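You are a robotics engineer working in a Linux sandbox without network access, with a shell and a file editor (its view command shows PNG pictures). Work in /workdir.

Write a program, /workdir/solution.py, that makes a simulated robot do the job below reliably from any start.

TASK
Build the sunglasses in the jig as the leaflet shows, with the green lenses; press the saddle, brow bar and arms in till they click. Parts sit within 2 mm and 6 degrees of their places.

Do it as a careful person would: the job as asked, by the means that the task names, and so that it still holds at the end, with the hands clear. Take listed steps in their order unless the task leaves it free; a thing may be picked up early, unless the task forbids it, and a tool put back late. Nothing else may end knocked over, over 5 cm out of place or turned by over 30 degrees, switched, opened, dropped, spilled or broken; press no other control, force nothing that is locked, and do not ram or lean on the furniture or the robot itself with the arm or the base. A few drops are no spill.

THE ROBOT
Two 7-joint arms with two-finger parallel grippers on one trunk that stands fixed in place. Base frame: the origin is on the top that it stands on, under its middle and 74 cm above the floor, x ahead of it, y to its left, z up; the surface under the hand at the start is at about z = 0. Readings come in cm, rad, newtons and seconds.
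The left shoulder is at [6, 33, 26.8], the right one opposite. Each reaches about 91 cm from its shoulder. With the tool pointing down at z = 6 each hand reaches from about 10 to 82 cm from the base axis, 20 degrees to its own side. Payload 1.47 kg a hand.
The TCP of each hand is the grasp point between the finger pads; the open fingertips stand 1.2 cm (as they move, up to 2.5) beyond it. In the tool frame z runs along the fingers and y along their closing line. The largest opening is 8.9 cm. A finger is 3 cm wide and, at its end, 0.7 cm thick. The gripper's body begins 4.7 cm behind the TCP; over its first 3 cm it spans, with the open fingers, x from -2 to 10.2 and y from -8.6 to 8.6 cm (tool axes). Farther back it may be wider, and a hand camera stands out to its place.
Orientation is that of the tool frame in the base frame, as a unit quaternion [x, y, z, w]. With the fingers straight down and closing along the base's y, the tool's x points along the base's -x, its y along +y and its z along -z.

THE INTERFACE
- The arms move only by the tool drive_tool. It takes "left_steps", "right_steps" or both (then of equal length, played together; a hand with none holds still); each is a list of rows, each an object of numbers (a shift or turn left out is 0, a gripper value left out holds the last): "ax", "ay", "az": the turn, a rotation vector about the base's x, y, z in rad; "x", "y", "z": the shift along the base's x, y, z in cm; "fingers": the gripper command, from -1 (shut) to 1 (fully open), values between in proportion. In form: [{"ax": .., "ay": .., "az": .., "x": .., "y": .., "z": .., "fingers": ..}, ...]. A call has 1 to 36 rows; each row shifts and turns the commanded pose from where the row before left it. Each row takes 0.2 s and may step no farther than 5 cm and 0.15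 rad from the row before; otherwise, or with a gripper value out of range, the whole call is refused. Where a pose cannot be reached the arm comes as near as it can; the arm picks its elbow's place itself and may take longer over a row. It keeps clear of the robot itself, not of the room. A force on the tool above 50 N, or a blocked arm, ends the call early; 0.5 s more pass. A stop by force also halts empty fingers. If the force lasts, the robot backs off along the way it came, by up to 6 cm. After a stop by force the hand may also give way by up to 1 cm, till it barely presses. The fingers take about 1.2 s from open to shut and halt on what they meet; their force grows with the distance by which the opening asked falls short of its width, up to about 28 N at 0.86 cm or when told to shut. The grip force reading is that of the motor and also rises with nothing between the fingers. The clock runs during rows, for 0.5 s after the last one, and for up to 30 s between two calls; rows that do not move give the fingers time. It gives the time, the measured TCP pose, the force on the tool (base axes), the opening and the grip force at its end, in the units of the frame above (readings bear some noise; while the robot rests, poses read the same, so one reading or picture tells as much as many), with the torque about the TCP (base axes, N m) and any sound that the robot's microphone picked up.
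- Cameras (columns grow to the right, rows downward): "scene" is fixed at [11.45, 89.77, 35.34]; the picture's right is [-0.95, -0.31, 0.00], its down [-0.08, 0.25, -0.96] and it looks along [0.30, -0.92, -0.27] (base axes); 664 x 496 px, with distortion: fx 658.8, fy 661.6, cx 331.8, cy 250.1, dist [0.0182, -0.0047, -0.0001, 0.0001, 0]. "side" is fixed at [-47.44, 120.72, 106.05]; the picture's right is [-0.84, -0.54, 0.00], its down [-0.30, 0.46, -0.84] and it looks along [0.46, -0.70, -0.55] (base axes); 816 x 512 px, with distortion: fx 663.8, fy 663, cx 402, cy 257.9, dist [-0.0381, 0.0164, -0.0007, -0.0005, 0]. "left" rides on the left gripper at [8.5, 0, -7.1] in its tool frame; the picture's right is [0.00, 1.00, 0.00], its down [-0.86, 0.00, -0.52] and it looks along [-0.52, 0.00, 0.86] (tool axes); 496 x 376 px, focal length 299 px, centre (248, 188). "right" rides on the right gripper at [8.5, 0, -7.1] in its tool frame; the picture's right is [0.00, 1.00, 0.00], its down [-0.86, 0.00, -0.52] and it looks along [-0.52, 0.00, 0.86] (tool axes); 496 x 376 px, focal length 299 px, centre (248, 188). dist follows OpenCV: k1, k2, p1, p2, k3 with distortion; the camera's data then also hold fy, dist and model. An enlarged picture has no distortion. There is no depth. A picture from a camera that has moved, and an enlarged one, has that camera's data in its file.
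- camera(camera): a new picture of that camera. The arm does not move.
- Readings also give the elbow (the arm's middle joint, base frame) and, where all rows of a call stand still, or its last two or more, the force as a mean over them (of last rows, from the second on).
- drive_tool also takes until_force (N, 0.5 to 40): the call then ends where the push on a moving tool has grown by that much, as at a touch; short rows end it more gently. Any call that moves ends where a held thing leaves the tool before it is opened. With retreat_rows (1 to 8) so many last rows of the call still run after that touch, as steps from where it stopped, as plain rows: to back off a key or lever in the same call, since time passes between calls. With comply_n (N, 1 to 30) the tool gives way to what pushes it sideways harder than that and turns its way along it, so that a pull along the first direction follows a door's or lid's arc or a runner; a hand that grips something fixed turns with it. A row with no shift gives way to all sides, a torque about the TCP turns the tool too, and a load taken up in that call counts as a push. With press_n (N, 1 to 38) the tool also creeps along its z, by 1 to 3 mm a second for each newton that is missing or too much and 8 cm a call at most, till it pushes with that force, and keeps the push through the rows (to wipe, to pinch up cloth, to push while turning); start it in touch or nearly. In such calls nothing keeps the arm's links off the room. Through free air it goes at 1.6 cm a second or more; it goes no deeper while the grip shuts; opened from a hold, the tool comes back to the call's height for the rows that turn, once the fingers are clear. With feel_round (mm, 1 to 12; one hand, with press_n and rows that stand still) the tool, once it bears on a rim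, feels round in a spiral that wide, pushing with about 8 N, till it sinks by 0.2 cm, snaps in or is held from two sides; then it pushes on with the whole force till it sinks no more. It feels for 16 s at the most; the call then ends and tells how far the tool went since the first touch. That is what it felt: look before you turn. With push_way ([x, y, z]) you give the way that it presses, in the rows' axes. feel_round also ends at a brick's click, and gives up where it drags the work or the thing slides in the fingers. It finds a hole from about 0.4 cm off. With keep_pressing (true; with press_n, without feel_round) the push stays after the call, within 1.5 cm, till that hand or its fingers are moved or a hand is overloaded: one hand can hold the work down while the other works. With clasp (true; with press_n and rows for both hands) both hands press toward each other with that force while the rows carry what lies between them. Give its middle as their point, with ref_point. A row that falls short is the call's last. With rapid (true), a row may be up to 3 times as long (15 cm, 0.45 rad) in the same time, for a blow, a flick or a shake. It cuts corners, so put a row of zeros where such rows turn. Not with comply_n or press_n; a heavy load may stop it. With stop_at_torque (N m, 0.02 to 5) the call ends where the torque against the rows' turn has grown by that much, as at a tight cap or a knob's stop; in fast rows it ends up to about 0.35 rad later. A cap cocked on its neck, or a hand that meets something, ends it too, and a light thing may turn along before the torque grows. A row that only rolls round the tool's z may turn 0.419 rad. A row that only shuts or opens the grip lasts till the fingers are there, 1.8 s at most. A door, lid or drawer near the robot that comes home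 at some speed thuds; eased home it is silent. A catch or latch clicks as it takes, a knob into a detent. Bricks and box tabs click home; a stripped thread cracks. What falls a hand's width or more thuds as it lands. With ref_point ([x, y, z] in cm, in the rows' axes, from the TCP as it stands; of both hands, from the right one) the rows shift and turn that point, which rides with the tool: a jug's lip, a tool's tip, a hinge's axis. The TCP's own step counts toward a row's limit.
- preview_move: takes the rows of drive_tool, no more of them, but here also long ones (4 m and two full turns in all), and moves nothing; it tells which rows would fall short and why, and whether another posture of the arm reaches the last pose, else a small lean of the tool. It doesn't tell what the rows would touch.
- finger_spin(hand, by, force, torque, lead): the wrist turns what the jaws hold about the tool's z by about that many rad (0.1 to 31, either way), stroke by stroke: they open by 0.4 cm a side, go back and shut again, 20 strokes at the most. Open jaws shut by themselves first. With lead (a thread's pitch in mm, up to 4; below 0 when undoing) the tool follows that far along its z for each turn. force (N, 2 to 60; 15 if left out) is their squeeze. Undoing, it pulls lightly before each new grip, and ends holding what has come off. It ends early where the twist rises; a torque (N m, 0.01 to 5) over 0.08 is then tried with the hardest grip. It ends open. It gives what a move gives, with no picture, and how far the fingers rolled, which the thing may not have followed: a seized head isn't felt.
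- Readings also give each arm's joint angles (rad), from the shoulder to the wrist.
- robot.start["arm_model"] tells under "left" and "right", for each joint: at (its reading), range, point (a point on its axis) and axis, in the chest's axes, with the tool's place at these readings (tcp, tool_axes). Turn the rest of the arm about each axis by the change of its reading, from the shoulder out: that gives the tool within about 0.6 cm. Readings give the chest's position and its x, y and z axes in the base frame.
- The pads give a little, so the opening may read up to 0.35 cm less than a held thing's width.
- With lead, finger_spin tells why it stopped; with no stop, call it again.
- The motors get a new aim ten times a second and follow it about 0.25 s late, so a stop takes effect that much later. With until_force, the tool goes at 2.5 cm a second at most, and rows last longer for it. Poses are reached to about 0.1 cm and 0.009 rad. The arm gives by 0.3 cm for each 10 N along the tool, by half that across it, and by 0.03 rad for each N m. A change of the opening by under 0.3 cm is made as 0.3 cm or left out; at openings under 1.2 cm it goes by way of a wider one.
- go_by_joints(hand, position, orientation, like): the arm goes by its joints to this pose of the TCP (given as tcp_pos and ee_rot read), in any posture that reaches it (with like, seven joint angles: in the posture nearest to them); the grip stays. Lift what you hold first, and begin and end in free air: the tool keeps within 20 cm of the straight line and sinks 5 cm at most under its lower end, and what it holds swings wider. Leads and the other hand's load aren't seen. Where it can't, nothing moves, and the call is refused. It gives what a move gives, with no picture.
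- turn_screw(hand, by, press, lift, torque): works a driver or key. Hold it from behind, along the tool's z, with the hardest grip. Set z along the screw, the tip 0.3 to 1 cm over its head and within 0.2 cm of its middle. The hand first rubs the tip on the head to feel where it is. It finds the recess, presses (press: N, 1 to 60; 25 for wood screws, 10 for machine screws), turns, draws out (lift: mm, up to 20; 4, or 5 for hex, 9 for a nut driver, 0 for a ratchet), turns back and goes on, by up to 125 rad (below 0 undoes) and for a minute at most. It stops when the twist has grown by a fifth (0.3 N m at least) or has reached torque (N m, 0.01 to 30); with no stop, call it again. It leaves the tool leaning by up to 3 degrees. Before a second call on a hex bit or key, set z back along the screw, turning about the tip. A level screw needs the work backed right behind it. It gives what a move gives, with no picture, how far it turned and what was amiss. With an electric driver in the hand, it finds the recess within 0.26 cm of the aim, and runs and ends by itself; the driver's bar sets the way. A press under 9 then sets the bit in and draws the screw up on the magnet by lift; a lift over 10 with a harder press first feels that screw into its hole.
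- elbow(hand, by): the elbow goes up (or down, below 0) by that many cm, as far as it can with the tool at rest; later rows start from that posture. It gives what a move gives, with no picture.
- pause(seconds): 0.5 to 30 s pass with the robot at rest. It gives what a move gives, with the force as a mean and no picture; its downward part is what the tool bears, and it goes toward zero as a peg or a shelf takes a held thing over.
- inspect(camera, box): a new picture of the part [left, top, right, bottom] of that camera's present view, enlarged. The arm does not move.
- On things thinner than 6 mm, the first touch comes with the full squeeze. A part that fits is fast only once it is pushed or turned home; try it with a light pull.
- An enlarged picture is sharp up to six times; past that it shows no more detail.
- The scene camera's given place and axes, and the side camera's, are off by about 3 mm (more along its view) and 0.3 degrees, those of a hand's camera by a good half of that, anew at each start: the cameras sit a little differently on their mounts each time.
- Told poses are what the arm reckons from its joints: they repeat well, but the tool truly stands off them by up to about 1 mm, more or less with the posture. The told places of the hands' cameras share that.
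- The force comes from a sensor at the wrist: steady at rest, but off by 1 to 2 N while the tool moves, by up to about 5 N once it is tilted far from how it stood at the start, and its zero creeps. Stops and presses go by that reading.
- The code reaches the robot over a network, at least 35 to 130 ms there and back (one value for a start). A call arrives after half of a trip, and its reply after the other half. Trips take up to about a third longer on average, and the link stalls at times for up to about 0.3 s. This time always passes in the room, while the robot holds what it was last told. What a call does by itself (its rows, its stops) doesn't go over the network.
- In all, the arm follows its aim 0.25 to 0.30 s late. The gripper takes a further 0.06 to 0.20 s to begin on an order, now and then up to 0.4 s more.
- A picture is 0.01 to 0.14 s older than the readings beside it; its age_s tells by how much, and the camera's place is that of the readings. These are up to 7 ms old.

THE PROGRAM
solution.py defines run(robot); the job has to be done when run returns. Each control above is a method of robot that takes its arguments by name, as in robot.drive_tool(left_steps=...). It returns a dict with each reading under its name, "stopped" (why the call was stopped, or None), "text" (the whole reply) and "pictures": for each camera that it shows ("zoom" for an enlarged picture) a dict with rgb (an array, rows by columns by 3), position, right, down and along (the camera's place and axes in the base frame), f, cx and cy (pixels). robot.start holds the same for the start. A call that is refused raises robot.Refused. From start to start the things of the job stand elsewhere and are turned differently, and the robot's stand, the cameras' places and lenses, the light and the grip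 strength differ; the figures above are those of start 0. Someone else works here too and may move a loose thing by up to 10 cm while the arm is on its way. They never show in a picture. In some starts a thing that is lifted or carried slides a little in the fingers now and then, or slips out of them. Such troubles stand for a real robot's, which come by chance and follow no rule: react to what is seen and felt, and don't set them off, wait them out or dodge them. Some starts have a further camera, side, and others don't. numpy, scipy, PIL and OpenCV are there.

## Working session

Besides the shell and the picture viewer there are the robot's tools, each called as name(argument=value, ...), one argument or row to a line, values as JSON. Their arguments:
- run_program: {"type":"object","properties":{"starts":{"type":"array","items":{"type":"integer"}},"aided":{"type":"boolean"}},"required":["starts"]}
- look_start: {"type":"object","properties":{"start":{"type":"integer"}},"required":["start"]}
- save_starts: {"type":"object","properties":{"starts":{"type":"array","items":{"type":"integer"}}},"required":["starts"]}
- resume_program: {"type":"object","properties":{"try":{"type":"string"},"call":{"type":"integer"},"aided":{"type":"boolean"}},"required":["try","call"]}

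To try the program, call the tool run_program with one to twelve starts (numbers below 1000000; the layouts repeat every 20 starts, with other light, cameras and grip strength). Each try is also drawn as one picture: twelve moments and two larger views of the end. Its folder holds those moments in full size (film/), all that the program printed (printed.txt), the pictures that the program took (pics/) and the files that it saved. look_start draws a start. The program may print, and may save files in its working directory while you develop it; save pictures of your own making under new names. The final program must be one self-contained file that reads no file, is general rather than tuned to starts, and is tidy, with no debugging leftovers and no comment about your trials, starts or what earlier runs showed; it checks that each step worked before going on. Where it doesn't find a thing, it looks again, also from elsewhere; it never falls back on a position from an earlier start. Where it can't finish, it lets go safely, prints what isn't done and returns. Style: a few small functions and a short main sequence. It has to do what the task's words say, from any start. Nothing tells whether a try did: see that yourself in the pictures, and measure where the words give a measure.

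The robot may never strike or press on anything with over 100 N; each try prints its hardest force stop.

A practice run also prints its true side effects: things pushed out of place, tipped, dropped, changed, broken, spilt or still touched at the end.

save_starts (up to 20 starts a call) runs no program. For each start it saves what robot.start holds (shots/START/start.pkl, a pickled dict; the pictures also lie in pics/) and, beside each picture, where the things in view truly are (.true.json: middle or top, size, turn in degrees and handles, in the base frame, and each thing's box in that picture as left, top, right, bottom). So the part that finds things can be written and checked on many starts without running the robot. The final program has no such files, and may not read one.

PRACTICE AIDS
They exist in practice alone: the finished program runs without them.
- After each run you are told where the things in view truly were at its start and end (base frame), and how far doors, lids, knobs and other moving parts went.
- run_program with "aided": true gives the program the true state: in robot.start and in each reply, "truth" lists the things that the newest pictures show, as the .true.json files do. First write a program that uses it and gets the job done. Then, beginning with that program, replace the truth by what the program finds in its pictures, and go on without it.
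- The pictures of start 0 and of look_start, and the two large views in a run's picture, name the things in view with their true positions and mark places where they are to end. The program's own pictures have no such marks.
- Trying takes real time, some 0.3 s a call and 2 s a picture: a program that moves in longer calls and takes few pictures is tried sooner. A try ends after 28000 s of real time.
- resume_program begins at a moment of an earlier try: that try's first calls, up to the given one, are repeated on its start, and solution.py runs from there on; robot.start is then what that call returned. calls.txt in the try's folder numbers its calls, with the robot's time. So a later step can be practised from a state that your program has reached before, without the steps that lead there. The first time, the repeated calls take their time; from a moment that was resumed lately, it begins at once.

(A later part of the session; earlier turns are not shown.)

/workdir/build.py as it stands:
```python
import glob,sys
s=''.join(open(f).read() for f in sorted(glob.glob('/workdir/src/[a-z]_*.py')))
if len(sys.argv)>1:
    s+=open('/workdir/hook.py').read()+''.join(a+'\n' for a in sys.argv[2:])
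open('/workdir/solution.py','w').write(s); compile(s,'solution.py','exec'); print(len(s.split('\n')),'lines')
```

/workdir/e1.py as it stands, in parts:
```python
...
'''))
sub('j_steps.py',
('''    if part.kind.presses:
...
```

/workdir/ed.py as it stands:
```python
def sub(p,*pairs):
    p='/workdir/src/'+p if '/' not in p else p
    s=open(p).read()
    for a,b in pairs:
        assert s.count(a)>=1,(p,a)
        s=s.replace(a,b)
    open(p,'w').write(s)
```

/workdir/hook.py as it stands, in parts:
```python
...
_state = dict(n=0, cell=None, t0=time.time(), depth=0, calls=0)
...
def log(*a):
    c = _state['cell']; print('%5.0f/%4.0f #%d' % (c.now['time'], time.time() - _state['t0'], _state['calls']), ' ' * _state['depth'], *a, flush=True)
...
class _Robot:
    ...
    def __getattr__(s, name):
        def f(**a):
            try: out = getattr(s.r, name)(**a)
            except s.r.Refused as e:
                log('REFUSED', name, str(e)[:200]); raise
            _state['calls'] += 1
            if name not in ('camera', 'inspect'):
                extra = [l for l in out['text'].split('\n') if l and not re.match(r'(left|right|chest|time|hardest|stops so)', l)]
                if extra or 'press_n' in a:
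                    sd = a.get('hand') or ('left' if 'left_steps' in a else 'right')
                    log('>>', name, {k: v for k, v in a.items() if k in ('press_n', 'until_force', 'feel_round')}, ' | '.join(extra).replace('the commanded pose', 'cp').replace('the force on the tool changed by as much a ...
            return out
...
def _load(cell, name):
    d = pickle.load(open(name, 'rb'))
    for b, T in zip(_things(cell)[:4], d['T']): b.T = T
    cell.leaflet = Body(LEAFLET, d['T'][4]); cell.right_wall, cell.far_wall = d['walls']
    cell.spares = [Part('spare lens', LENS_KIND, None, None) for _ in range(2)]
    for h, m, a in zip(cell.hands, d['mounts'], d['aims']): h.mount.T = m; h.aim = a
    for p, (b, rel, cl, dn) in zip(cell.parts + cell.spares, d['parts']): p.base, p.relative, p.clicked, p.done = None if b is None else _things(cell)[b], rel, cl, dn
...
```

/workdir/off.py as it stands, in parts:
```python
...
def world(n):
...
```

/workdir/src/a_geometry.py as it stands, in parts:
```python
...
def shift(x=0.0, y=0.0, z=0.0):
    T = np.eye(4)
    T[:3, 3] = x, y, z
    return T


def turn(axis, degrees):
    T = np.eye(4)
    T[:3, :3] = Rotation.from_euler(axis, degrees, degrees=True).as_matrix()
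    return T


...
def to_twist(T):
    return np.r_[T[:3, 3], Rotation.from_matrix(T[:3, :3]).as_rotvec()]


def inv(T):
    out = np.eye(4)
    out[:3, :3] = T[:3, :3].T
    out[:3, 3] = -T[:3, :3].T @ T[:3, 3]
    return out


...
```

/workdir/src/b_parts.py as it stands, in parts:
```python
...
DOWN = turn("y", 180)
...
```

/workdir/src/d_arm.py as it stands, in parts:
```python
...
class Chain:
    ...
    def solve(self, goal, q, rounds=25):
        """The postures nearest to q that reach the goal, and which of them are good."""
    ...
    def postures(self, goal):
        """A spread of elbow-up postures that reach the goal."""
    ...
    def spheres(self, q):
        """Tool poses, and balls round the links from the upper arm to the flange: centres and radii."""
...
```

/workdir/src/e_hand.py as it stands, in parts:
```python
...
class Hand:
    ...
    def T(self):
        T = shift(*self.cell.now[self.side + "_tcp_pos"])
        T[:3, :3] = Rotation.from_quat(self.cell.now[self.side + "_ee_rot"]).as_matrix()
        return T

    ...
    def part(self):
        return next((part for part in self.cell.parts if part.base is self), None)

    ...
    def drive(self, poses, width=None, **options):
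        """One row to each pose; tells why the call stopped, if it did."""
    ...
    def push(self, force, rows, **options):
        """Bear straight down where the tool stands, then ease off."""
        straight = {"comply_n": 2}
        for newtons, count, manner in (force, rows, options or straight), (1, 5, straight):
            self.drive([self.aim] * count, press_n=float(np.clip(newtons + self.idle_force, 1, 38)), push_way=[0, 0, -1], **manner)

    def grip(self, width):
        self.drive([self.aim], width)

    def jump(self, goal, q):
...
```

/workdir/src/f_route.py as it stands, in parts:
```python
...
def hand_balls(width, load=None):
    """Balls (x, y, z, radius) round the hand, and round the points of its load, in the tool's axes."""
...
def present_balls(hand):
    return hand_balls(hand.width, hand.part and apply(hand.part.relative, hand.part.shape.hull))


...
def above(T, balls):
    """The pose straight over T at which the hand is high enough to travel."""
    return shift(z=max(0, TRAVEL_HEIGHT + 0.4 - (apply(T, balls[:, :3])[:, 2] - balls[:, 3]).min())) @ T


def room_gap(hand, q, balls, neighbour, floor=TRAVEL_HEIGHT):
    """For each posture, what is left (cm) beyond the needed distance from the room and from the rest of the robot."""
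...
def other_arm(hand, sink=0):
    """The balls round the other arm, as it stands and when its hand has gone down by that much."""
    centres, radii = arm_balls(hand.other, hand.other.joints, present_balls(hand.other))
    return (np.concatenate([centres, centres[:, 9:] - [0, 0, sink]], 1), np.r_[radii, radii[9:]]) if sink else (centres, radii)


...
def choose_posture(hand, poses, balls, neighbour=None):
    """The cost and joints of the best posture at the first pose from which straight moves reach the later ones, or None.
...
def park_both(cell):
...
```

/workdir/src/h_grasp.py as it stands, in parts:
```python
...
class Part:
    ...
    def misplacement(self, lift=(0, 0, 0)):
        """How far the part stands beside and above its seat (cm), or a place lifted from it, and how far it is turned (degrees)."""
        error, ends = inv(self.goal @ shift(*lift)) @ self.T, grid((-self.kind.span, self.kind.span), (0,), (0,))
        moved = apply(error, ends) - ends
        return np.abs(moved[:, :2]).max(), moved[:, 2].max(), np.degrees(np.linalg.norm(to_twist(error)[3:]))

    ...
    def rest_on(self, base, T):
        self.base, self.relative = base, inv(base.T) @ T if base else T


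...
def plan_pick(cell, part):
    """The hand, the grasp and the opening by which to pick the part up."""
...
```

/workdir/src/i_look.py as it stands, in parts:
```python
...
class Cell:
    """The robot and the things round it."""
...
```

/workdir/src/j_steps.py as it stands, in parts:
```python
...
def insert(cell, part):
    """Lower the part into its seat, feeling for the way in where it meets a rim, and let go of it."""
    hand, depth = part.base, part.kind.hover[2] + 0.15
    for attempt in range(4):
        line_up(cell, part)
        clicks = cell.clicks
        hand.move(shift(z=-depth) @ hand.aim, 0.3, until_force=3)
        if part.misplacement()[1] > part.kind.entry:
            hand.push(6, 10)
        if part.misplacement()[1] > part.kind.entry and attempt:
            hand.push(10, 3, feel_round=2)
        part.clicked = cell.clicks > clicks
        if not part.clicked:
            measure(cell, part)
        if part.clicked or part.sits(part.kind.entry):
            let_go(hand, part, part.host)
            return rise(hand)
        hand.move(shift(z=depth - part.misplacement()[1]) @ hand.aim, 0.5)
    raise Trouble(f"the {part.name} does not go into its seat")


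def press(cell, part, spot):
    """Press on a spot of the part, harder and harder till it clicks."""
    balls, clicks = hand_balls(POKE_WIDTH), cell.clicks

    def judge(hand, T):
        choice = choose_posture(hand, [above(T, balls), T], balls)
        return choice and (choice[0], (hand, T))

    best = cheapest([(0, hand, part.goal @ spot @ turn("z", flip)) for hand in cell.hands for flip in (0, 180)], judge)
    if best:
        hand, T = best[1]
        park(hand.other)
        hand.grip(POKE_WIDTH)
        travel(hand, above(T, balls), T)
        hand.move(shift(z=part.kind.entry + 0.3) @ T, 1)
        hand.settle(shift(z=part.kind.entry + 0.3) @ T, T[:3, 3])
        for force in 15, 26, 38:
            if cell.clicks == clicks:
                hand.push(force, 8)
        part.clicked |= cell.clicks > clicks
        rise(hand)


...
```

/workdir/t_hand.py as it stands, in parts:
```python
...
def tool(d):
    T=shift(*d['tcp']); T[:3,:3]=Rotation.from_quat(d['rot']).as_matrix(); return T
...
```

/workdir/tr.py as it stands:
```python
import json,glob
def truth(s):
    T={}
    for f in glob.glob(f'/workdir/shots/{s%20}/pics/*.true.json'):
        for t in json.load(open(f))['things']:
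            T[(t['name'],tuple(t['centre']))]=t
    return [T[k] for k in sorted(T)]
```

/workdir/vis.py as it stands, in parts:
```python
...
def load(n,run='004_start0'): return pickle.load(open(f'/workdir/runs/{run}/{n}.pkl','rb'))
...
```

```bash
cd /workdir; cat off.py t_p.py; sed -n '283,306p' runs/032_start0/calls.txt; ls runs/032_start0
```

```text
"""offline planner harness: kinematic robot, true poses"""
import glob,pickle,time,sys,types
for f in sorted(glob.glob('/workdir/src/[a-z]_*.py')): exec(compile(open(f).read(),f,'exec'))
from tr import truth
np.set_printoptions(precision=2,suppress=True,linewidth=200)
def tw(T):
    v=to_twist(T); return np.r_[v[:3],np.degrees(v[3:])]
def pose(t): return shift(*t['centre'][:2])@turn('z',t['yaw'])
class Refused(Exception): pass
class Fake:
    Refused=Refused
    def __init__(s,n):
        s.start=pickle.load(open(f'/workdir/shots/{n%20}/start.pkl','rb')); s.start.pop('pictures'); s.now=dict(s.start); s.jumps=0
    def put(s,side,T,q):
        s.now=dict(s.now); s.now[side+'_tcp_pos']=T[:3,3]; s.now[side+'_ee_rot']=Rotation.from_matrix(T[:3,:3]).as_quat(); s.now[side+'_joint angles']=q
    def go_by_joints(s,hand,position,orientation,like):
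        T=shift(*position); T[:3,:3]=Rotation.from_quat(orientation).as_matrix(); s.put(hand,T,np.array(like)); s.jumps+=1; return s.now
    def drive_tool(s,**a):
        side='left' if 'left_steps' in a else 'right'; h=s.cell.hands[side=='right']; T=h.T; q=h.joints
        for r in a[side+'_steps']:
            p=T[:3,3]+[r['x'],r['y'],r['z']]; T=from_twist([0,0,0,r['ax'],r['ay'],r['az']])@T; T[:3,3]=p
            q,ok=h.chain.solve(T,q); q=q[0]
            if not ok[0]: print('   !! unreachable row',side)
            if 'fingers' in r: s.now=dict(s.now); s.now[side+'_width']=max((r['fingers']+1)*WIDE_OPEN/2,getattr(s,'hold',{}).get(side,0))
        s.put(side,T,q); return s.now
def world(n):
    r=Fake(n); c=Cell(r); r.cell=c; r.hold={}; T={t['name']:t for t in truth(n)}
    c.jig.T=pose(T['frame jig']); c.left_board.T=pose(T['left sunglasses parts board']); c.right_board.T=pose(T['right sunglasses parts board'])
    c.leaflet=Body(LEAFLET,pose(T['sunglasses leaflet'])@turn('z',90)@shift(-9.65)); c.right_wall=c.jig.T[1,3]-59.5; c.far_wall=c.jig.T[0,3]+38
    c.brow.rest_on(c.left_board,c.left_board.T@shift(0,.5,2.6))
    for t,x in zip(c.temples,(8.2,2)): t.rest_on(c.right_board,c.right_board.T@shift(x,-6.48,3.6)@turn('z',90))
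    c.spares=[Part('spare',LENS_KIND,None,None) for _ in 'ab']
    for p,y in zip(c.lenses+c.spares,(-8.85,2.75,-3.05,8.55)): p.rest_on(c.right_board,c.right_board.T@shift(-8.17,y,1.5))
    for p in c.front,c.saddle:
        t=T[p.name]; P=pickle.load(open('/workdir/v/poses.pkl','rb')).get((n%20,p.name))
        if P is None: P=shift(*t['centre'])@turn('z',t['yaw'])@turn('x',t['tilt'])@shift(*-p.shape.middle)
        p.rest_on(c.table,P)
    return c
from off import *
def why(c,p):
  obs=c.obstacles(p)
  for i,g in enumerate(p.kind.grasps):
    tool=p.T@g.T
    if tilt_of(tool)>56: continue
    for play in 1.4,.7:
        op=g.width+play; ready=tool@shift(z=-2); b=hand_balls(op)
        gap=min(clearance(T, w, obs) for T, w in ((tool, g.width), (tool, op), (ready, op), (shift(z=2) @ ready, op)))
        r=[choose_posture(h,[above(ready,b),ready,tool],b) for h in c.hands]; s=[seating_cost(h,p,inv(g.T),g.width) for h in c.hands]
        print(i,'t%.0f play %.1f gap %.2f head %.2f self %.2f'%(tilt_of(tool),play,gap,headroom(tool,g.width),clearance(tool,op,[p])),[x and round(x[0],2) for x in r],[x and round(x,2) for x in s])
if __name__=='__main__':
  c=world(3); print([h.joints for h in c.hands],[h.T[:3,3] for h in c.hands],c.right_wall)
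  h=c.hands[1]; park(c.hands[0]); q=np.array([h.joints,parking(h)[1]]); print(q,room_gap(h,q,present_balls(h),other_arm(h)))
  c=world(16); print(c.right_wall,c.temples[0].T[:3,3]); why(c,c.temples[0]); why(c,c.front)
  c=world(12); why(c,c.front)
  c=world(18); why(c,c.front)
283 453.6 s inspect
284 455.8 s go_by_joints
285 455.9 s inspect
286 457.8 s go_by_joints
287 457.9 s inspect
288 461.1 s drive_tool
289 463.4 s go_by_joints
290 465.0 s go_by_joints
291 466.4 s go_by_joints
292 467.6 s go_by_joints
293 468.8 s go_by_joints
294 470.0 s go_by_joints
295 470.9 s go_by_joints
296 472.4 s go_by_joints
297 473.3 s go_by_joints
298 474.3 s go_by_joints
299 475.3 s go_by_joints
300 476.8 s go_by_joints
301 478.3 s go_by_joints
302 479.3 s go_by_joints
303 480.7 s go_by_joints
304 481.9 s go_by_joints
305 488.7 s go_by_joints
306 490.5 s drive_tool
calls.txt
d001_saddle.jpg
d002_ready.jpg
d003_saddle.jpg
d004_saddle.jpg
d005_saddle.jpg
d006_saddle.jpg
d007_bar.jpg
d008_ready.jpg
d009_bar.jpg
d010_bar.jpg
d011_bar.jpg
d012_bar.jpg
d013_arm.jpg
d014_ready.jpg
d015_arm.jpg
d016_arm.jpg
d017_arm.jpg
d018_arm.jpg
d019_arm.jpg
d020_arm.jpg
film
film.png
pics
printed.txt
solution.py
state143.pkl
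state189.pkl
state236.pkl
state283.pkl
state308.pkl
```

```bash
cd /workdir; cat > t_r.py <<'E'
from off import *
c=world(0)
for p in c.parts[:6]:
    p.rest_on(p.host,p.goal); p.done=True
park_both(c)
for p in c.temples[1:]:
    h,g,op=plan_pick(c,p); tool=p.T@g.T; ready=tool@shift(z=-2); h.grip(op)
    A=above(ready,hand_balls(op)); ch=choose_posture(h,[A,ready,tool],present_balls(h),other_arm(h))
    print(h.side,A[:3,3],A[:3,0],ch,h.joints); print(h.chain.range.T)
    print(h.chain.postures(A))
E
python t_r.py
```

```text
right [ 28.09 -30.48  10.64] [-1.   -0.03 -0.  ] (np.float64(1.405000568656991), array([ 0.45, -0.81, -0.43,  3.03, -0.39,  0.92, -2.78])) [ 0.31 -0.58 -0.    2.06  0.13  1.86 -2.55]
[[-3.05 -2.02 -3.05 -0.05 -3.05 -1.66 -3.05]
 [ 3.05  2.06  3.05  3.16  3.05  3.11  3.05]]
[[ 0.86 -1.04 -0.87  2.98 -0.81  1.15 -2.45]
 [ 0.54 -0.84 -0.53  3.02 -0.48  0.95 -2.71]
 [ 0.29 -0.77 -0.22  3.04 -0.2   0.88 -2.92]
 [ 1.33 -0.28 -1.05  2.58  2.77 -0.74  0.54]
 [ 2.08  0.26 -2.12  2.57 -2.81 -0.73 -0.35]
 [ 1.02 -1.22 -1.01  2.96 -0.96  1.32 -2.32]
 [ 0.77 -0.96 -0.78  2.99 -0.72  1.07 -2.52]
 [ 0.45 -0.81 -0.43  3.03 -0.39  0.92 -2.78]
 [ 1.44 -0.35 -1.11  2.59  2.68 -0.77  0.67]
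 [ 0.66 -0.89 -0.66  3.01 -0.61  1.   -2.62]
 [ 0.42 -0.8  -0.38  3.03 -0.35  0.91 -2.81]
 [ 0.23 -0.77 -0.15  3.04 -0.13  0.87 -2.97]
 [ 0.94 -0.16 -0.75  2.56  2.97 -0.71  0.3 ]
 [ 0.64 -0.88 -0.64  3.01 -0.58  0.99 -2.63]
 [ 0.6  -0.86 -0.6   3.01 -0.55  0.97 -2.66]
 [ 0.28 -0.77 -0.21  3.04 -0.19  0.88 -2.93]
 [ 0.25 -0.77 -0.17  3.04 -0.15  0.87 -2.95]
 [-0.19 -0.8   0.38  3.03  0.35  0.91  2.97]
 [-0.43 -0.9   0.67  3.01  0.61  1.    2.77]
 [-0.37 -0.86  0.6   3.01  0.55  0.97  2.82]
 [-0.42 -0.88  0.65  3.01  0.59  0.99  2.79]
 [-0.71 -0.16  0.75  2.56 -2.97 -0.71 -0.14]
 [-1.09 -0.28  1.04  2.58 -2.79 -0.74 -0.37]
 [-0.32 -0.84  0.54  3.02  0.49  0.95  2.86]
 [-0.63 -1.04  0.87  2.98  0.81  1.15  2.61]
 [-1.23 -0.36  1.12  2.59 -2.67 -0.77 -0.53]
 [-0.23 -0.81  0.43  3.03  0.39  0.92  2.94]
 [-0.54 -0.96  0.78  2.99  0.72  1.07  2.68]
 [-0.79 -1.22  1.01  2.96  0.97  1.32  2.48]
 [-1.85  0.26  2.12  2.57  2.81 -0.73  0.51]]
```

```bash
cd /workdir; python build.py dev "$(cat <<'E'
def run(robot):
    cell = Cell(robot); _load(cell, '/workdir/runs/032_start0/state283.pkl'); h = cell.hands[1]; h.aim = h.T; home, q0 = h.T, h.joints
    print(home[:3,3], q0)
    def attempt(T, like=True):
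        qs = h.chain.postures(T); qs = qs[(qs[:,5]>0) & (np.abs(qs[:,6])<2.95)]; q = qs[np.abs(qs[:,2]).argmin()]
        try:
            h.jump(T, q); print('OK ', T[:3,3], T[:3,0], q, h.joints); h.jump(home, q0)
        except robot.Refused as e: print('NO ', T[:3,3], T[:3,0], q, str(e)[:80])
    for yaw in (15, 180):
        for x, z in ((28,10.6),(28,13),(28,16),(29,10.6),(30,10.6),(32,10.6),(26,10.6)):
            attempt(shift(x,-30.48,z) @ turn('z', yaw) @ DOWN)
    T = shift(28.09,-30.48,10.64) @ turn('z', 1.7) @ DOWN
    w = T[:3,3]-h.T[:3,3]; r = to_twist(T @ inv(h.T))[3:]
    print(robot.preview_move(right_steps=[dict(zip('x y z ax ay az'.split(), map(float, np.r_[w, r])))])['text'][:500])
E
)"
```

```text
1673 lines
```

resume_program(
  try="032_start0",
  call=288,
)

```text
start 0: the program crashed; ended at 513 s after 13 calls; force stops 0; side effects: none; picture: runs/033_start0/film.png
truly, at the start (base frame, cm): frame front middle [29.3, 35.3, 3.1], turned -106.0 degrees; green lens middle [24.2, -20.4, 3.4], turned -88.0 degrees; green lens middle [35.8, -20.0, 3.4], turned -88.0 degrees; nose saddle middle [39.6, 21.0, 1.5], turned -125.0 degrees; brow bar middle [36.5, 33.2, 2.9], turned -106.0 degrees; temple arm middle [33.2, -30.3, 3.2], turned -88.0 degrees; temple arm middle [33.4, -36.5, 3.2], turned -88.0 degrees; yellow lens middle [41.6, -19.9, 3.4], turned -88.0 degrees; yellow lens middle [30.0, -20.2, 3.4], turned -88.0 degrees; frame jig middle [35.9, 0.5, 2.9], turned -90.0 degrees; left sunglasses parts board middle [36.0, 33.4, 2.1], turned -106.0 degrees; sunglasses leaflet middle [62.9, 0.5, 13.3], turned -90.0 degrees; right sunglasses parts board middle [33.3, -28.3, 2.1], turned -88.0 degrees
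truly, at the end (base frame, cm): frame front middle [30.1, 0.7, 3.7], turned -90.0 degrees; green lens middle [29.6, 4.2, 4.1], turned 90.0 degrees; green lens middle [29.6, -2.7, 4.1], turned -90.0 degrees; nose saddle middle [29.9, 0.7, 4.2], turned -87.0 degrees; brow bar middle [29.6, 0.7, 5.9], turned -90.0 degrees; temple arm middle [33.1, -30.2, 3.2], turned -88.0 degrees; temple arm middle [36.9, -6.1, 5.2], turned -90.0 degrees; right sunglasses parts board middle [33.2, -28.2, 2.1], turned -88.0 degrees; yellow lens middle [30.0, -20.1, 3.4], turned -88.0 degrees; yellow lens middle [41.6, -19.8, 3.4], turned -88.0 degrees; frame jig middle [35.6, 0.7, 2.9], turned -90.0 degrees; left sunglasses parts board middle [36.1, 33.4, 2.1], turned -106.0 degrees
[ 36.66 -31.03  14.6 ] [ 0.03 -0.23 -0.    2.51  0.07  1.12  0.2 ]
OK  [ 28.   -30.48  10.6 ] [-0.97 -0.26 -0.  ] [ 0.03 -0.77  0.11  3.04  0.1   0.87  2.93] [ 0.01 -0.77  0.14  3.04  0.13  0.87  2.9 ]
OK  [ 28.   -30.48  13.  ] [-0.97 -0.26 -0.  ] [ 0.03 -0.84  0.1   3.    0.09  0.98  2.93] [ 0.02 -0.84  0.1   3.    0.1   0.98  2.92]
OK  [ 28.   -30.48  16.  ] [-0.97 -0.26 -0.  ] [ 0.03 -0.89  0.08  2.93  0.07  1.1   2.93] [ 0.02 -0.89  0.1   2.93  0.09  1.1   2.92]
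OK  [ 29.   -30.48  10.6 ] [-0.97 -0.26 -0.  ] [ 0.03 -0.71  0.1   3.01  0.09  0.84  2.93] [-0.   -0.72  0.14  3.01  0.12  0.84  2.9 ]
OK  [ 30.   -30.48  10.6 ] [-0.97 -0.26 -0.  ] [ 0.03 -0.65  0.09  2.98  0.08  0.81  2.93] [ 0.01 -0.65  0.11  2.98  0.09  0.82  2.91]
OK  [ 32.   -30.48  10.6 ] [-0.97 -0.26 -0.  ] [ 0.03 -0.55  0.07  2.92  0.06  0.77  2.94] [-0.   -0.55  0.12  2.92  0.09  0.78  2.91]
  508/ 190 #13  >> go_by_joints {} the right forearm leant on something, up to 80 N | stopped (right hand): the arm was blocked (forearm on something outside); cp is now the measured one [ 25.98 -30.83  10.45] [0.  0.5 0.1]
Traceback (most recent call last):
  File "solution.py", line 1669, in run
    attempt(shift(x,-30.48,z) @ turn('z', yaw) @ DOWN)
    ~~~~~~~^^^^^^^^^^^^^^^^^^^^^^^^^^^^^^^^^^^^^^^^^^^
  File "solution.py", line 1665, in attempt
    h.jump(T, q); print('OK ', T[:3,3], T[:3,0], q, h.joints); h.jump(home, q0)
    ~~~~~~^^^^^^
  File "solution.py", line 623, in jump
    raise Trouble(f"the {self.side} arm was stopped on its way: {stopped}")
<run_path>.Trouble: the right arm was stopped on its way: stopped (right hand): the arm was blocked (forearm on something outside); the commanded pose is now the measured one
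```

```bash
cd /workdir; python build.py dev "$(cat <<'E'
def run(robot):
    cell = Cell(robot); _load(cell, '/workdir/runs/032_start0/state283.pkl'); h = cell.hands[1]; h.aim = h.T
    T = shift(36,-30.48,14) @ turn('z', -30) @ DOWN
    h.jump(T, h.chain.solve(T, [0.03,-0.23,0,2.51,0.07,1.12,-2.5])[0][0])
    home, q0 = h.T, h.joints
    print(home[:3,3], q0)
    def attempt(T, seed):
        q = h.chain.solve(T, seed)[0][0]
        try:
            h.jump(T, q); print('OK ', T[:3,3], T[:3,0], q, h.joints); h.jump(home, q0)
        except robot.Refused as e: print('NO ', T[:3,3], T[:3,0], q, str(e)[:80])
    for yaw, seed in ((1.7,[0.45,-0.81,-0.43,3.03,-0.39,0.92,-2.78]), (1.7,[0.25,-0.77,-0.17,3.04,-0.15,0.87,-2.95]), (-20,[0.45,-0.81,-0.43,3.03,-0.39,0.92,-2.78]), (-20,[0.03,-0.77,0.1,3.03,0.1,0.92,-2.78])):
        for x, z in ((28.09,10.64),(28.09,14),(29,10.6),(31,10.6)):
            attempt(shift(x,-30.48,z) @ turn('z', yaw) @ DOWN, seed)
E
)"
```

```text
1673 lines
```

resume_program(
  try="032_start0",
  call=288,
)

```text
start 0: the program ran to its end; ended at 518 s after 33 calls; force stops 0; side effects: none; picture: runs/034_start0/film.png
truly, at the start (base frame, cm): frame front middle [29.3, 35.3, 3.1], turned -106.0 degrees; green lens middle [24.2, -20.4, 3.4], turned -88.0 degrees; green lens middle [35.8, -20.0, 3.4], turned -88.0 degrees; nose saddle middle [39.6, 21.0, 1.5], turned -125.0 degrees; brow bar middle [36.5, 33.2, 2.9], turned -106.0 degrees; temple arm middle [33.2, -30.3, 3.2], turned -88.0 degrees; temple arm middle [33.4, -36.5, 3.2], turned -88.0 degrees; yellow lens middle [41.6, -19.9, 3.4], turned -88.0 degrees; yellow lens middle [30.0, -20.2, 3.4], turned -88.0 degrees; frame jig middle [35.9, 0.5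, 2.9], turned -90.0 degrees; left sunglasses parts board middle [36.0, 33.4, 2.1], turned -106.0 degrees; sunglasses leaflet middle [62.9, 0.5, 13.3], turned -90.0 degrees; right sunglasses parts board middle [33.3, -28.3, 2.1], turned -88.0 degrees
truly, at the end (base frame, cm): frame front middle [30.1, 0.7, 3.7], turned -90.0 degrees; green lens middle [29.6, 4.2, 4.1], turned 90.0 degrees; green lens middle [29.6, -2.7, 4.1], turned -90.0 degrees; nose saddle middle [29.9, 0.7, 4.2], turned -87.0 degrees; brow bar middle [29.6, 0.7, 5.9], turned -90.0 degrees; temple arm middle [33.1, -30.2, 3.2], turned -88.0 degrees; temple arm middle [36.9, -6.1, 5.2], turned -90.0 degrees; right sunglasses parts board middle [33.2, -28.2, 2.1], turned -88.0 degrees; yellow lens middle [30.0, -20.1, 3.4], turned -88.0 degrees; yellow lens middle [41.6, -19.8, 3.4], turned -88.0 degrees; frame jig middle [35.6, 0.7, 2.9], turned -90.0 degrees; left sunglasses parts board middle [36.1, 33.4, 2.1], turned -106.0 degrees; sunglasses leaflet middle [62.9, 0.5, 13.3], turned -90.0 degrees
[ 36.04 -30.49  14.02] [ 0.06 -0.46  0.02  2.75  0.01  0.85 -2.55]
OK  [ 28.09 -30.48  10.64] [-1.   -0.03 -0.  ] [ 0.45 -0.81 -0.43  3.03 -0.39  0.92 -2.78] [ 0.46 -0.82 -0.43  3.03 -0.39  0.92 -2.78]
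OK  [ 28.09 -30.48  14.  ] [-1.   -0.03 -0.  ] [ 0.47 -0.9  -0.39  2.96 -0.35  1.07 -2.78] [ 0.48 -0.91 -0.4   2.96 -0.35  1.07 -2.77]
OK  [ 29.   -30.48  10.6 ] [-1.   -0.03 -0.  ] [ 0.47 -0.76 -0.44  3.   -0.39  0.88 -2.78] [ 0.47 -0.77 -0.45  3.   -0.39  0.89 -2.78]
OK  [ 31.   -30.48  10.6 ] [-1.   -0.03 -0.  ] [ 0.5  -0.65 -0.47  2.94 -0.38  0.83 -2.79] [ 0.51 -0.65 -0.48  2.94 -0.39  0.83 -2.79]
OK  [ 28.09 -30.48  10.64] [-1.   -0.03 -0.  ] [ 0.25 -0.77 -0.17  3.04 -0.15  0.87 -2.95] [ 0.26 -0.77 -0.18  3.04 -0.17  0.87 -2.94]
OK  [ 28.09 -30.48  14.  ] [-1.   -0.03 -0.  ] [ 0.25 -0.86 -0.15  2.97 -0.14  1.03 -2.95] [ 0.28 -0.86 -0.18  2.97 -0.16  1.03 -2.93]
OK  [ 29.   -30.48  10.6 ] [-1.   -0.03 -0.  ] [ 0.25 -0.71 -0.17  3.01 -0.15  0.84 -2.95] [ 0.27 -0.71 -0.2   3.01 -0.17  0.84 -2.94]
OK  [ 31.   -30.48  10.6 ] [-1.   -0.03 -0.  ] [ 0.26 -0.61 -0.19  2.95 -0.15  0.79 -2.96] [ 0.28 -0.61 -0.21  2.95 -0.17  0.79 -2.95]
OK  [ 28.09 -30.48  10.64] [-0.94  0.34 -0.  ] [ 0.39 -0.79 -0.34  3.03 -0.31  0.9  -2.45] [ 0.4  -0.79 -0.36  3.03 -0.32  0.9  -2.44]
OK  [ 28.09 -30.48  14.  ] [-0.94  0.34 -0.  ] [ 0.39 -0.88 -0.31  2.97 -0.27  1.05 -2.46] [ 0.41 -0.88 -0.32  2.96 -0.28  1.05 -2.45]
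OK  [ 29.   -30.48  10.6 ] [-0.94  0.34 -0.  ] [ 0.4  -0.74 -0.36  3.   -0.31  0.87 -2.46] [ 0.41 -0.75 -0.36  3.01 -0.32  0.87 -2.45]
OK  [ 31.   -30.48  10.6 ] [-0.94  0.34 -0.  ] [ 0.43 -0.63 -0.38  2.95 -0.31  0.82 -2.47] [ 0.43 -0.63 -0.38  2.94 -0.31  0.82 -2.46]
OK  [ 28.09 -30.48  10.64] [-0.94  0.34 -0.  ] [ 0.02 -0.77  0.11  3.04  0.1   0.87 -2.75] [ 0.06 -0.77  0.07  3.04  0.06  0.87 -2.73]
OK  [ 28.09 -30.48  14.  ] [-0.94  0.34 -0.  ] [ 0.02 -0.85  0.1   2.97  0.09  1.02 -2.75] [ 0.01 -0.85  0.12  2.97  0.1   1.02 -2.76]
OK  [ 29.   -30.48  10.6 ] [-0.94  0.34 -0.  ] [ 0.02 -0.71  0.11  3.01  0.1   0.84 -2.76] [ 0.05 -0.71  0.07  3.01  0.06  0.84 -2.73]
OK  [ 31.   -30.48  10.6 ] [-0.94  0.34 -0.  ] [ 0.   -0.6   0.11  2.95  0.09  0.79 -2.76] [ 0.04 -0.6   0.07  2.96  0.06  0.79 -2.73]
```

```bash
cd /workdir; python - <<'E'
from ed import sub
sub('/workdir/hook.py',("log('REFUSED', name, str(e)[:200]); raise","log('REFUSED', name, str(e)[:60], *([np.array(_state['cell'].now[a['hand'] + '_tcp_pos']), np.array(_state['cell'].now[a['hand'] + '_joint angles']), '->', np.array(a['position']), np.array(a['like'])] if 'like' in a else [])); raise"))
sub('e_hand.py',('''        """Bear straight down where the tool stands, then ease off."""
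        straight = {"comply_n": 2}
        for newtons, count, manner in (force, rows, options or straight), (1, 5, straight):
            self.drive([self.aim] * count, press_n=float(np.clip(newtons + self.idle_force, 1, 38)), push_way=[0, 0, -1], **manner)
''','''        """Bear straight down where the tool stands."""
        force = float(np.clip(force + self.idle_force, 1, 38))
        self.drive([self.aim] * rows, press_n=force, push_way=[0, 0, -1], **(options or {"comply_n": 2}))

    def ease_off(self):
        self.push(1, 5)
'''))
sub('j_steps.py',('''            hand.push(6, 10)
        if part.misplacement()[1] > part.kind.entry and attempt:
            hand.push(10, 3, feel_round=2)
''','''            hand.push(6, 10)
            if attempt and part.misplacement()[1] > part.kind.entry:
                hand.push(10, 3, feel_round=2)
            hand.ease_off()
'''),('''                hand.push(force, 8)
''','''                hand.push(force, 8)
        hand.ease_off()
'''))
E
python build.py dev "RESUME=('032_start0',283,1); TRIES=1"
```

```text
1664 lines
```

resume_program(
  try="032_start0",
  call=283,
)

```text
start 0: the program ran to its end; ended at 482 s after 33 calls; force stops 0; side effects: none; picture: runs/035_start0/film.png
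truly, at the start (base frame, cm): frame front middle [29.3, 35.3, 3.1], turned -106.0 degrees; green lens middle [24.2, -20.4, 3.4], turned -88.0 degrees; green lens middle [35.8, -20.0, 3.4], turned -88.0 degrees; nose saddle middle [39.6, 21.0, 1.5], turned -125.0 degrees; brow bar middle [36.5, 33.2, 2.9], turned -106.0 degrees; temple arm middle [33.2, -30.3, 3.2], turned -88.0 degrees; temple arm middle [33.4, -36.5, 3.2], turned -88.0 degrees; yellow lens middle [41.6, -19.9, 3.4], turned -88.0 degrees; yellow lens middle [30.0, -20.2, 3.4], turned -88.0 degrees; frame jig middle [35.9, 0.5, 2.9], turned -90.0 degrees; left sunglasses parts board middle [36.0, 33.4, 2.1], turned -106.0 degrees; sunglasses leaflet middle [62.9, 0.5, 13.3], turned -90.0 degrees; right sunglasses parts board middle [33.3, -28.3, 2.1], turned -88.0 degrees
truly, at the end (base frame, cm): frame front middle [30.1, 0.7, 3.7], turned -90.0 degrees; green lens middle [29.6, 4.2, 4.1], turned 90.0 degrees; green lens middle [29.6, -2.7, 4.1], turned -90.0 degrees; nose saddle middle [29.9, 0.7, 4.2], turned -87.0 degrees; brow bar middle [29.6, 0.7, 5.9], turned -90.0 degrees; temple arm middle [33.1, -30.2, 3.2], turned -88.0 degrees; temple arm middle [36.9, -6.1, 5.2], turned -90.0 degrees; yellow lens middle [30.0, -20.1, 3.4], turned -88.0 degrees; yellow lens middle [41.6, -19.8, 3.4], turned -88.0 degrees; right sunglasses parts board middle [33.2, -28.2, 2.1], turned -88.0 degrees; frame jig middle [35.6, 0.7, 2.9], turned -90.0 degrees; sunglasses leaflet middle [62.9, 0.5, 13.3], turned -90.0 degrees; left sunglasses parts board middle [36.1, 33.4, 2.1], turned -106.0 degrees
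found no way there; nothing moved [ 31.45 -25.77  18.74] [-0.59 -0.84  0.75  2.65  0.53  1.32  1.9 ] -> [ 27.96 -30.42  10.66] [-0.79 -1.22  1.    2.96  0.97  1.33  2.47]
  466/ 181 #291  REFUSED go_by_joints it found no way there; nothing moved [ 35.99 -26.95  23.58] [-0.69 -0.66  0.87  2.38  0.23  1.38  2.19] -> [ 27.96 -30.42  10.66] [-0.79 -1.22  1.    2.96  0.97  1.33  2.47]
  469/ 183 #293  REFUSED go_by_joints it found no way there; nothing moved [ 29.18 -27.82  13.75] [-0.74 -1.03  0.95  2.79  0.73  1.33  2.41] -> [ 27.96 -30.42  10.66] [-0.79 -1.22  1.    2.96  0.97  1.33  2.47]
  471/ 184 #295  REFUSED go_by_joints it found no way there; nothing moved [ 30.01 -27.62  14.99] [-0.78 -0.97  0.99  2.7   0.63  1.35  2.46] -> [ 27.96 -30.42  10.66] [-0.79 -1.22  1.    2.96  0.97  1.33  2.47]
  473/ 185 #297  REFUSED go_by_joints it found no way there; nothing moved [ 35.17 -27.08  21.42] [-0.78 -0.69  0.99  2.4   0.25  1.38  2.48] -> [ 27.96 -30.42  10.66] [-0.79 -1.22  1.    2.96  0.97  1.33  2.47]
  474/ 186 #298  REFUSED go_by_joints it found no way there; nothing moved [ 35.17 -27.08  21.42] [-0.78 -0.69  0.99  2.4   0.25  1.38  2.48] -> [ 27.96 -30.42  10.66] [-0.79 -1.22  1.    2.96  0.97  1.33  2.47]
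  477/ 188 #300  REFUSED go_by_joints it found no way there; nothing moved [ 29.53 -28.03  14.14] [-0.8  -1.    1.    2.73  0.68  1.35  2.47] -> [ 27.96 -30.42  10.66] [-0.79 -1.22  1.    2.96  0.97  1.33  2.47]
  479/ 189 #302  REFUSED go_by_joints it found no way there; nothing moved [ 34.62 -27.08  20.75] [-0.78 -0.71  0.99  2.43  0.28  1.38  2.48] -> [ 27.96 -30.42  10.66] [-0.79 -1.22  1.    2.96  0.97  1.33  2.47]
  481/ 190 #303  REFUSED go_by_joints it found no way there; nothing moved [ 28.06 -23.61  15.02] [-0.71 -0.89  0.93  2.68  0.68  1.44  2.42] -> [ 27.96 -30.42  10.66] [-0.79 -1.22  1.    2.96  0.97  1.33  2.47]
  482/ 191 #304  REFUSED go_by_joints it found no way there; nothing moved [ 33.69 -25.18  18.47] [-0.7  -0.87  0.84  2.64  0.64  1.28  2.61] -> [ 27.96 -30.42  10.66] [-0.79 -1.22  1.    2.96  0.97  1.33  2.47]
  482/ 191 #304  !!!!! TROUBLE the right arm found no way
Trouble: the right arm found no way
Traceback (most recent call last):
  File "solution.py", line 1655, in run
    persist(cell, fit_part, part, tries=TRIES)
    ~~~~~~~^^^^^^^^^^^^^^^^^^^^^^^^^^^^^^^^^^^
  File "solution.py", line 1515, in persist
    raise Trouble("too many tries")
<run_path>.Trouble: too many tries
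  482/ 191 #304  END [1, 1, 1, 1, 1, 1, 0]
```

View /workdir/start0/pics/000_side.png

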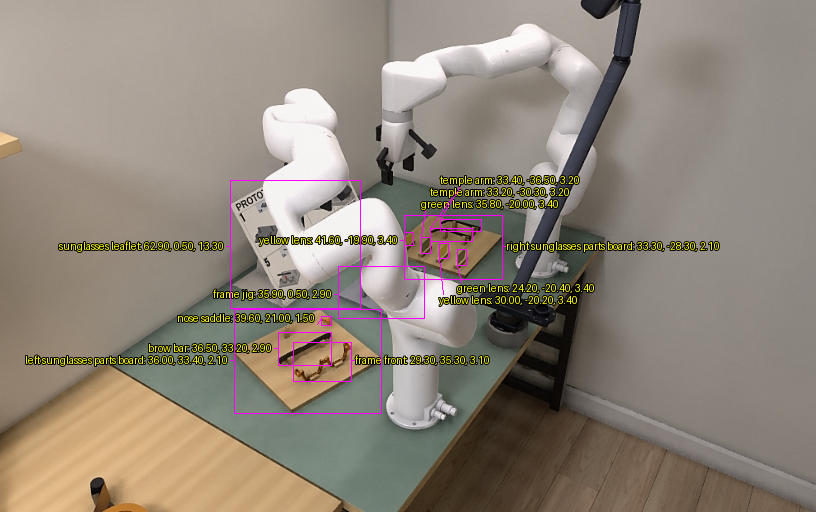

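```bash
cd /workdir; cat > t_r.py <<'E'
from off import *
c=world(0); h=c.hands[1]
T=shift(26,-30.48,10.6)@turn('z',15)@DOWN
qs = h.chain.postures(T); qs = qs[(qs[:,5]>0) & (np.abs(qs[:,6])<2.95)]; q = qs[np.abs(qs[:,2]).argmin()]
for q in q,np.array([-0.79,-1.22,1.,2.96,0.97,1.33,2.47]):
    print(q); _,ce,r=h.chain.spheres(q); print(np.c_[ce[0],r][:9], room_gap(h,q[None],hand_balls(2),None))
print(c.right_wall)
E
python t_r.py
```

```text
[ 0.58 -1.   -0.58  3.07 -0.56  1.06 -2.87]
[[  2.18 -27.14  26.81   6.5 ]
 [ -3.97 -33.53  32.33   6.  ]
 [ -7.45 -41.76  37.07   5.5 ]
 [-12.91 -47.05  44.44   7.  ]
 [ -9.58 -54.08  42.8    5.5 ]
 [ -1.38 -51.57  47.17   5.5 ]
 [  4.02 -43.46  45.31   5.  ]
 [  9.17 -40.42  41.96   5.  ]
 [ 16.35 -40.83  38.62   5.  ]] [-3.08]
[-0.79 -1.22  1.    2.96  0.97  1.33  2.47]
[[ 10.97 -28.07  26.81   6.5 ]
 [  2.77 -22.64  30.33   6.  ]
 [ -6.59 -20.29  33.35   5.5 ]
 [-11.46 -12.24  38.21   7.  ]
 [-10.89 -15.43  45.47   5.5 ]
 [ -1.8  -12.47  46.58   5.5 ]
 [  5.79 -14.44  40.52   5.  ]
 [ 11.15 -18.37  38.83   5.  ]
 [ 14.13 -25.51  37.08   5.  ]] [1.09]
-59.0
```

```bash
cd /workdir; cat > t_r.py <<'E'
import json,numpy as np,cv2
j=json.load(open('start0/pics/000_side.json')); print({k:v for k,v in j.items() if k!='things'})
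P=np.array([-47.44,120.72,106.05]); R=np.array([j['right'],j['down'],j['along']]).T
for uv in (507,330),(510,305),(560,190),(622,65),(630,10),(598,8),(555,318):
    n=cv2.undistortPoints(np.array([[uv]],float),np.array([[663.8,0,402],[0,663,257.9],[0,0,1]]),np.array([-0.0381,0.0164,-0.0007,-0.0005,0]))[0,0]
    d=R@np.r_[n,1]; print(uv,np.round(P-d*P[1]/d[1],1))
E
python t_r.py; ls shots/*/pics/*side* 2>/dev/null | head -30; ls shots/1 shots/1/pics
```

```text
{'position': [-47.44, 120.72, 106.05], 'right': [-0.8386, -0.5447, 0.0], 'down': [-0.2989, 0.4602, -0.8359], 'along': [0.4553, -0.701, -0.5488], 'f': 663.8, 'cx': 402.0, 'cy': 257.9, 'fy': 663.0, 'dist': [-0.0381, 0.0164, -0.0007, -0.0005, 0], 'model': 'radial', 'age_s': 0.036}
(507, 330) [0.  0.  1.3]
(510, 305) [-0.  0.  9.]
(560, 190) [-8.2  0.  42.4]
(622, 65) [-16.3   0.   70. ]
(630, 10) [-16.   -0.   79.5]
(598, 8) [-10.3   0.   79.1]
(555, 318) [-11.4   0.   10. ]
shots/0/pics/000_side.json
shots/0/pics/000_side.png
shots/0/pics/000_side.true.json
shots/1/pics/000_side.json
shots/1/pics/000_side.png
shots/1/pics/000_side.true.json
shots/10/pics/000_side.json
shots/10/pics/000_side.png
shots/10/pics/000_side.true.json
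shots/11/pics/000_side.json
shots/11/pics/000_side.png
shots/11/pics/000_side.true.json
shots/12/pics/000_side.json
shots/12/pics/000_side.png
shots/12/pics/000_side.true.json
shots/13/pics/000_side.json
shots/13/pics/000_side.png
shots/13/pics/000_side.true.json
shots/14/pics/000_side.json
shots/14/pics/000_side.png
shots/14/pics/000_side.true.json
shots/15/pics/000_side.json
shots/15/pics/000_side.png
shots/15/pics/000_side.true.json
shots/16/pics/000_side.json
shots/16/pics/000_side.png
shots/16/pics/000_side.true.json
shots/17/pics/000_side.json
shots/17/pics/000_side.png
shots/17/pics/000_side.true.json
shots/1:
pics
start.pkl

shots/1/pics:
000_left.json
000_left.png
000_left.true.json
000_right.json
000_right.png
000_right.true.json
000_scene.json
000_scene.png
000_scene.true.json
000_side.json
000_side.png
000_side.true.json
```

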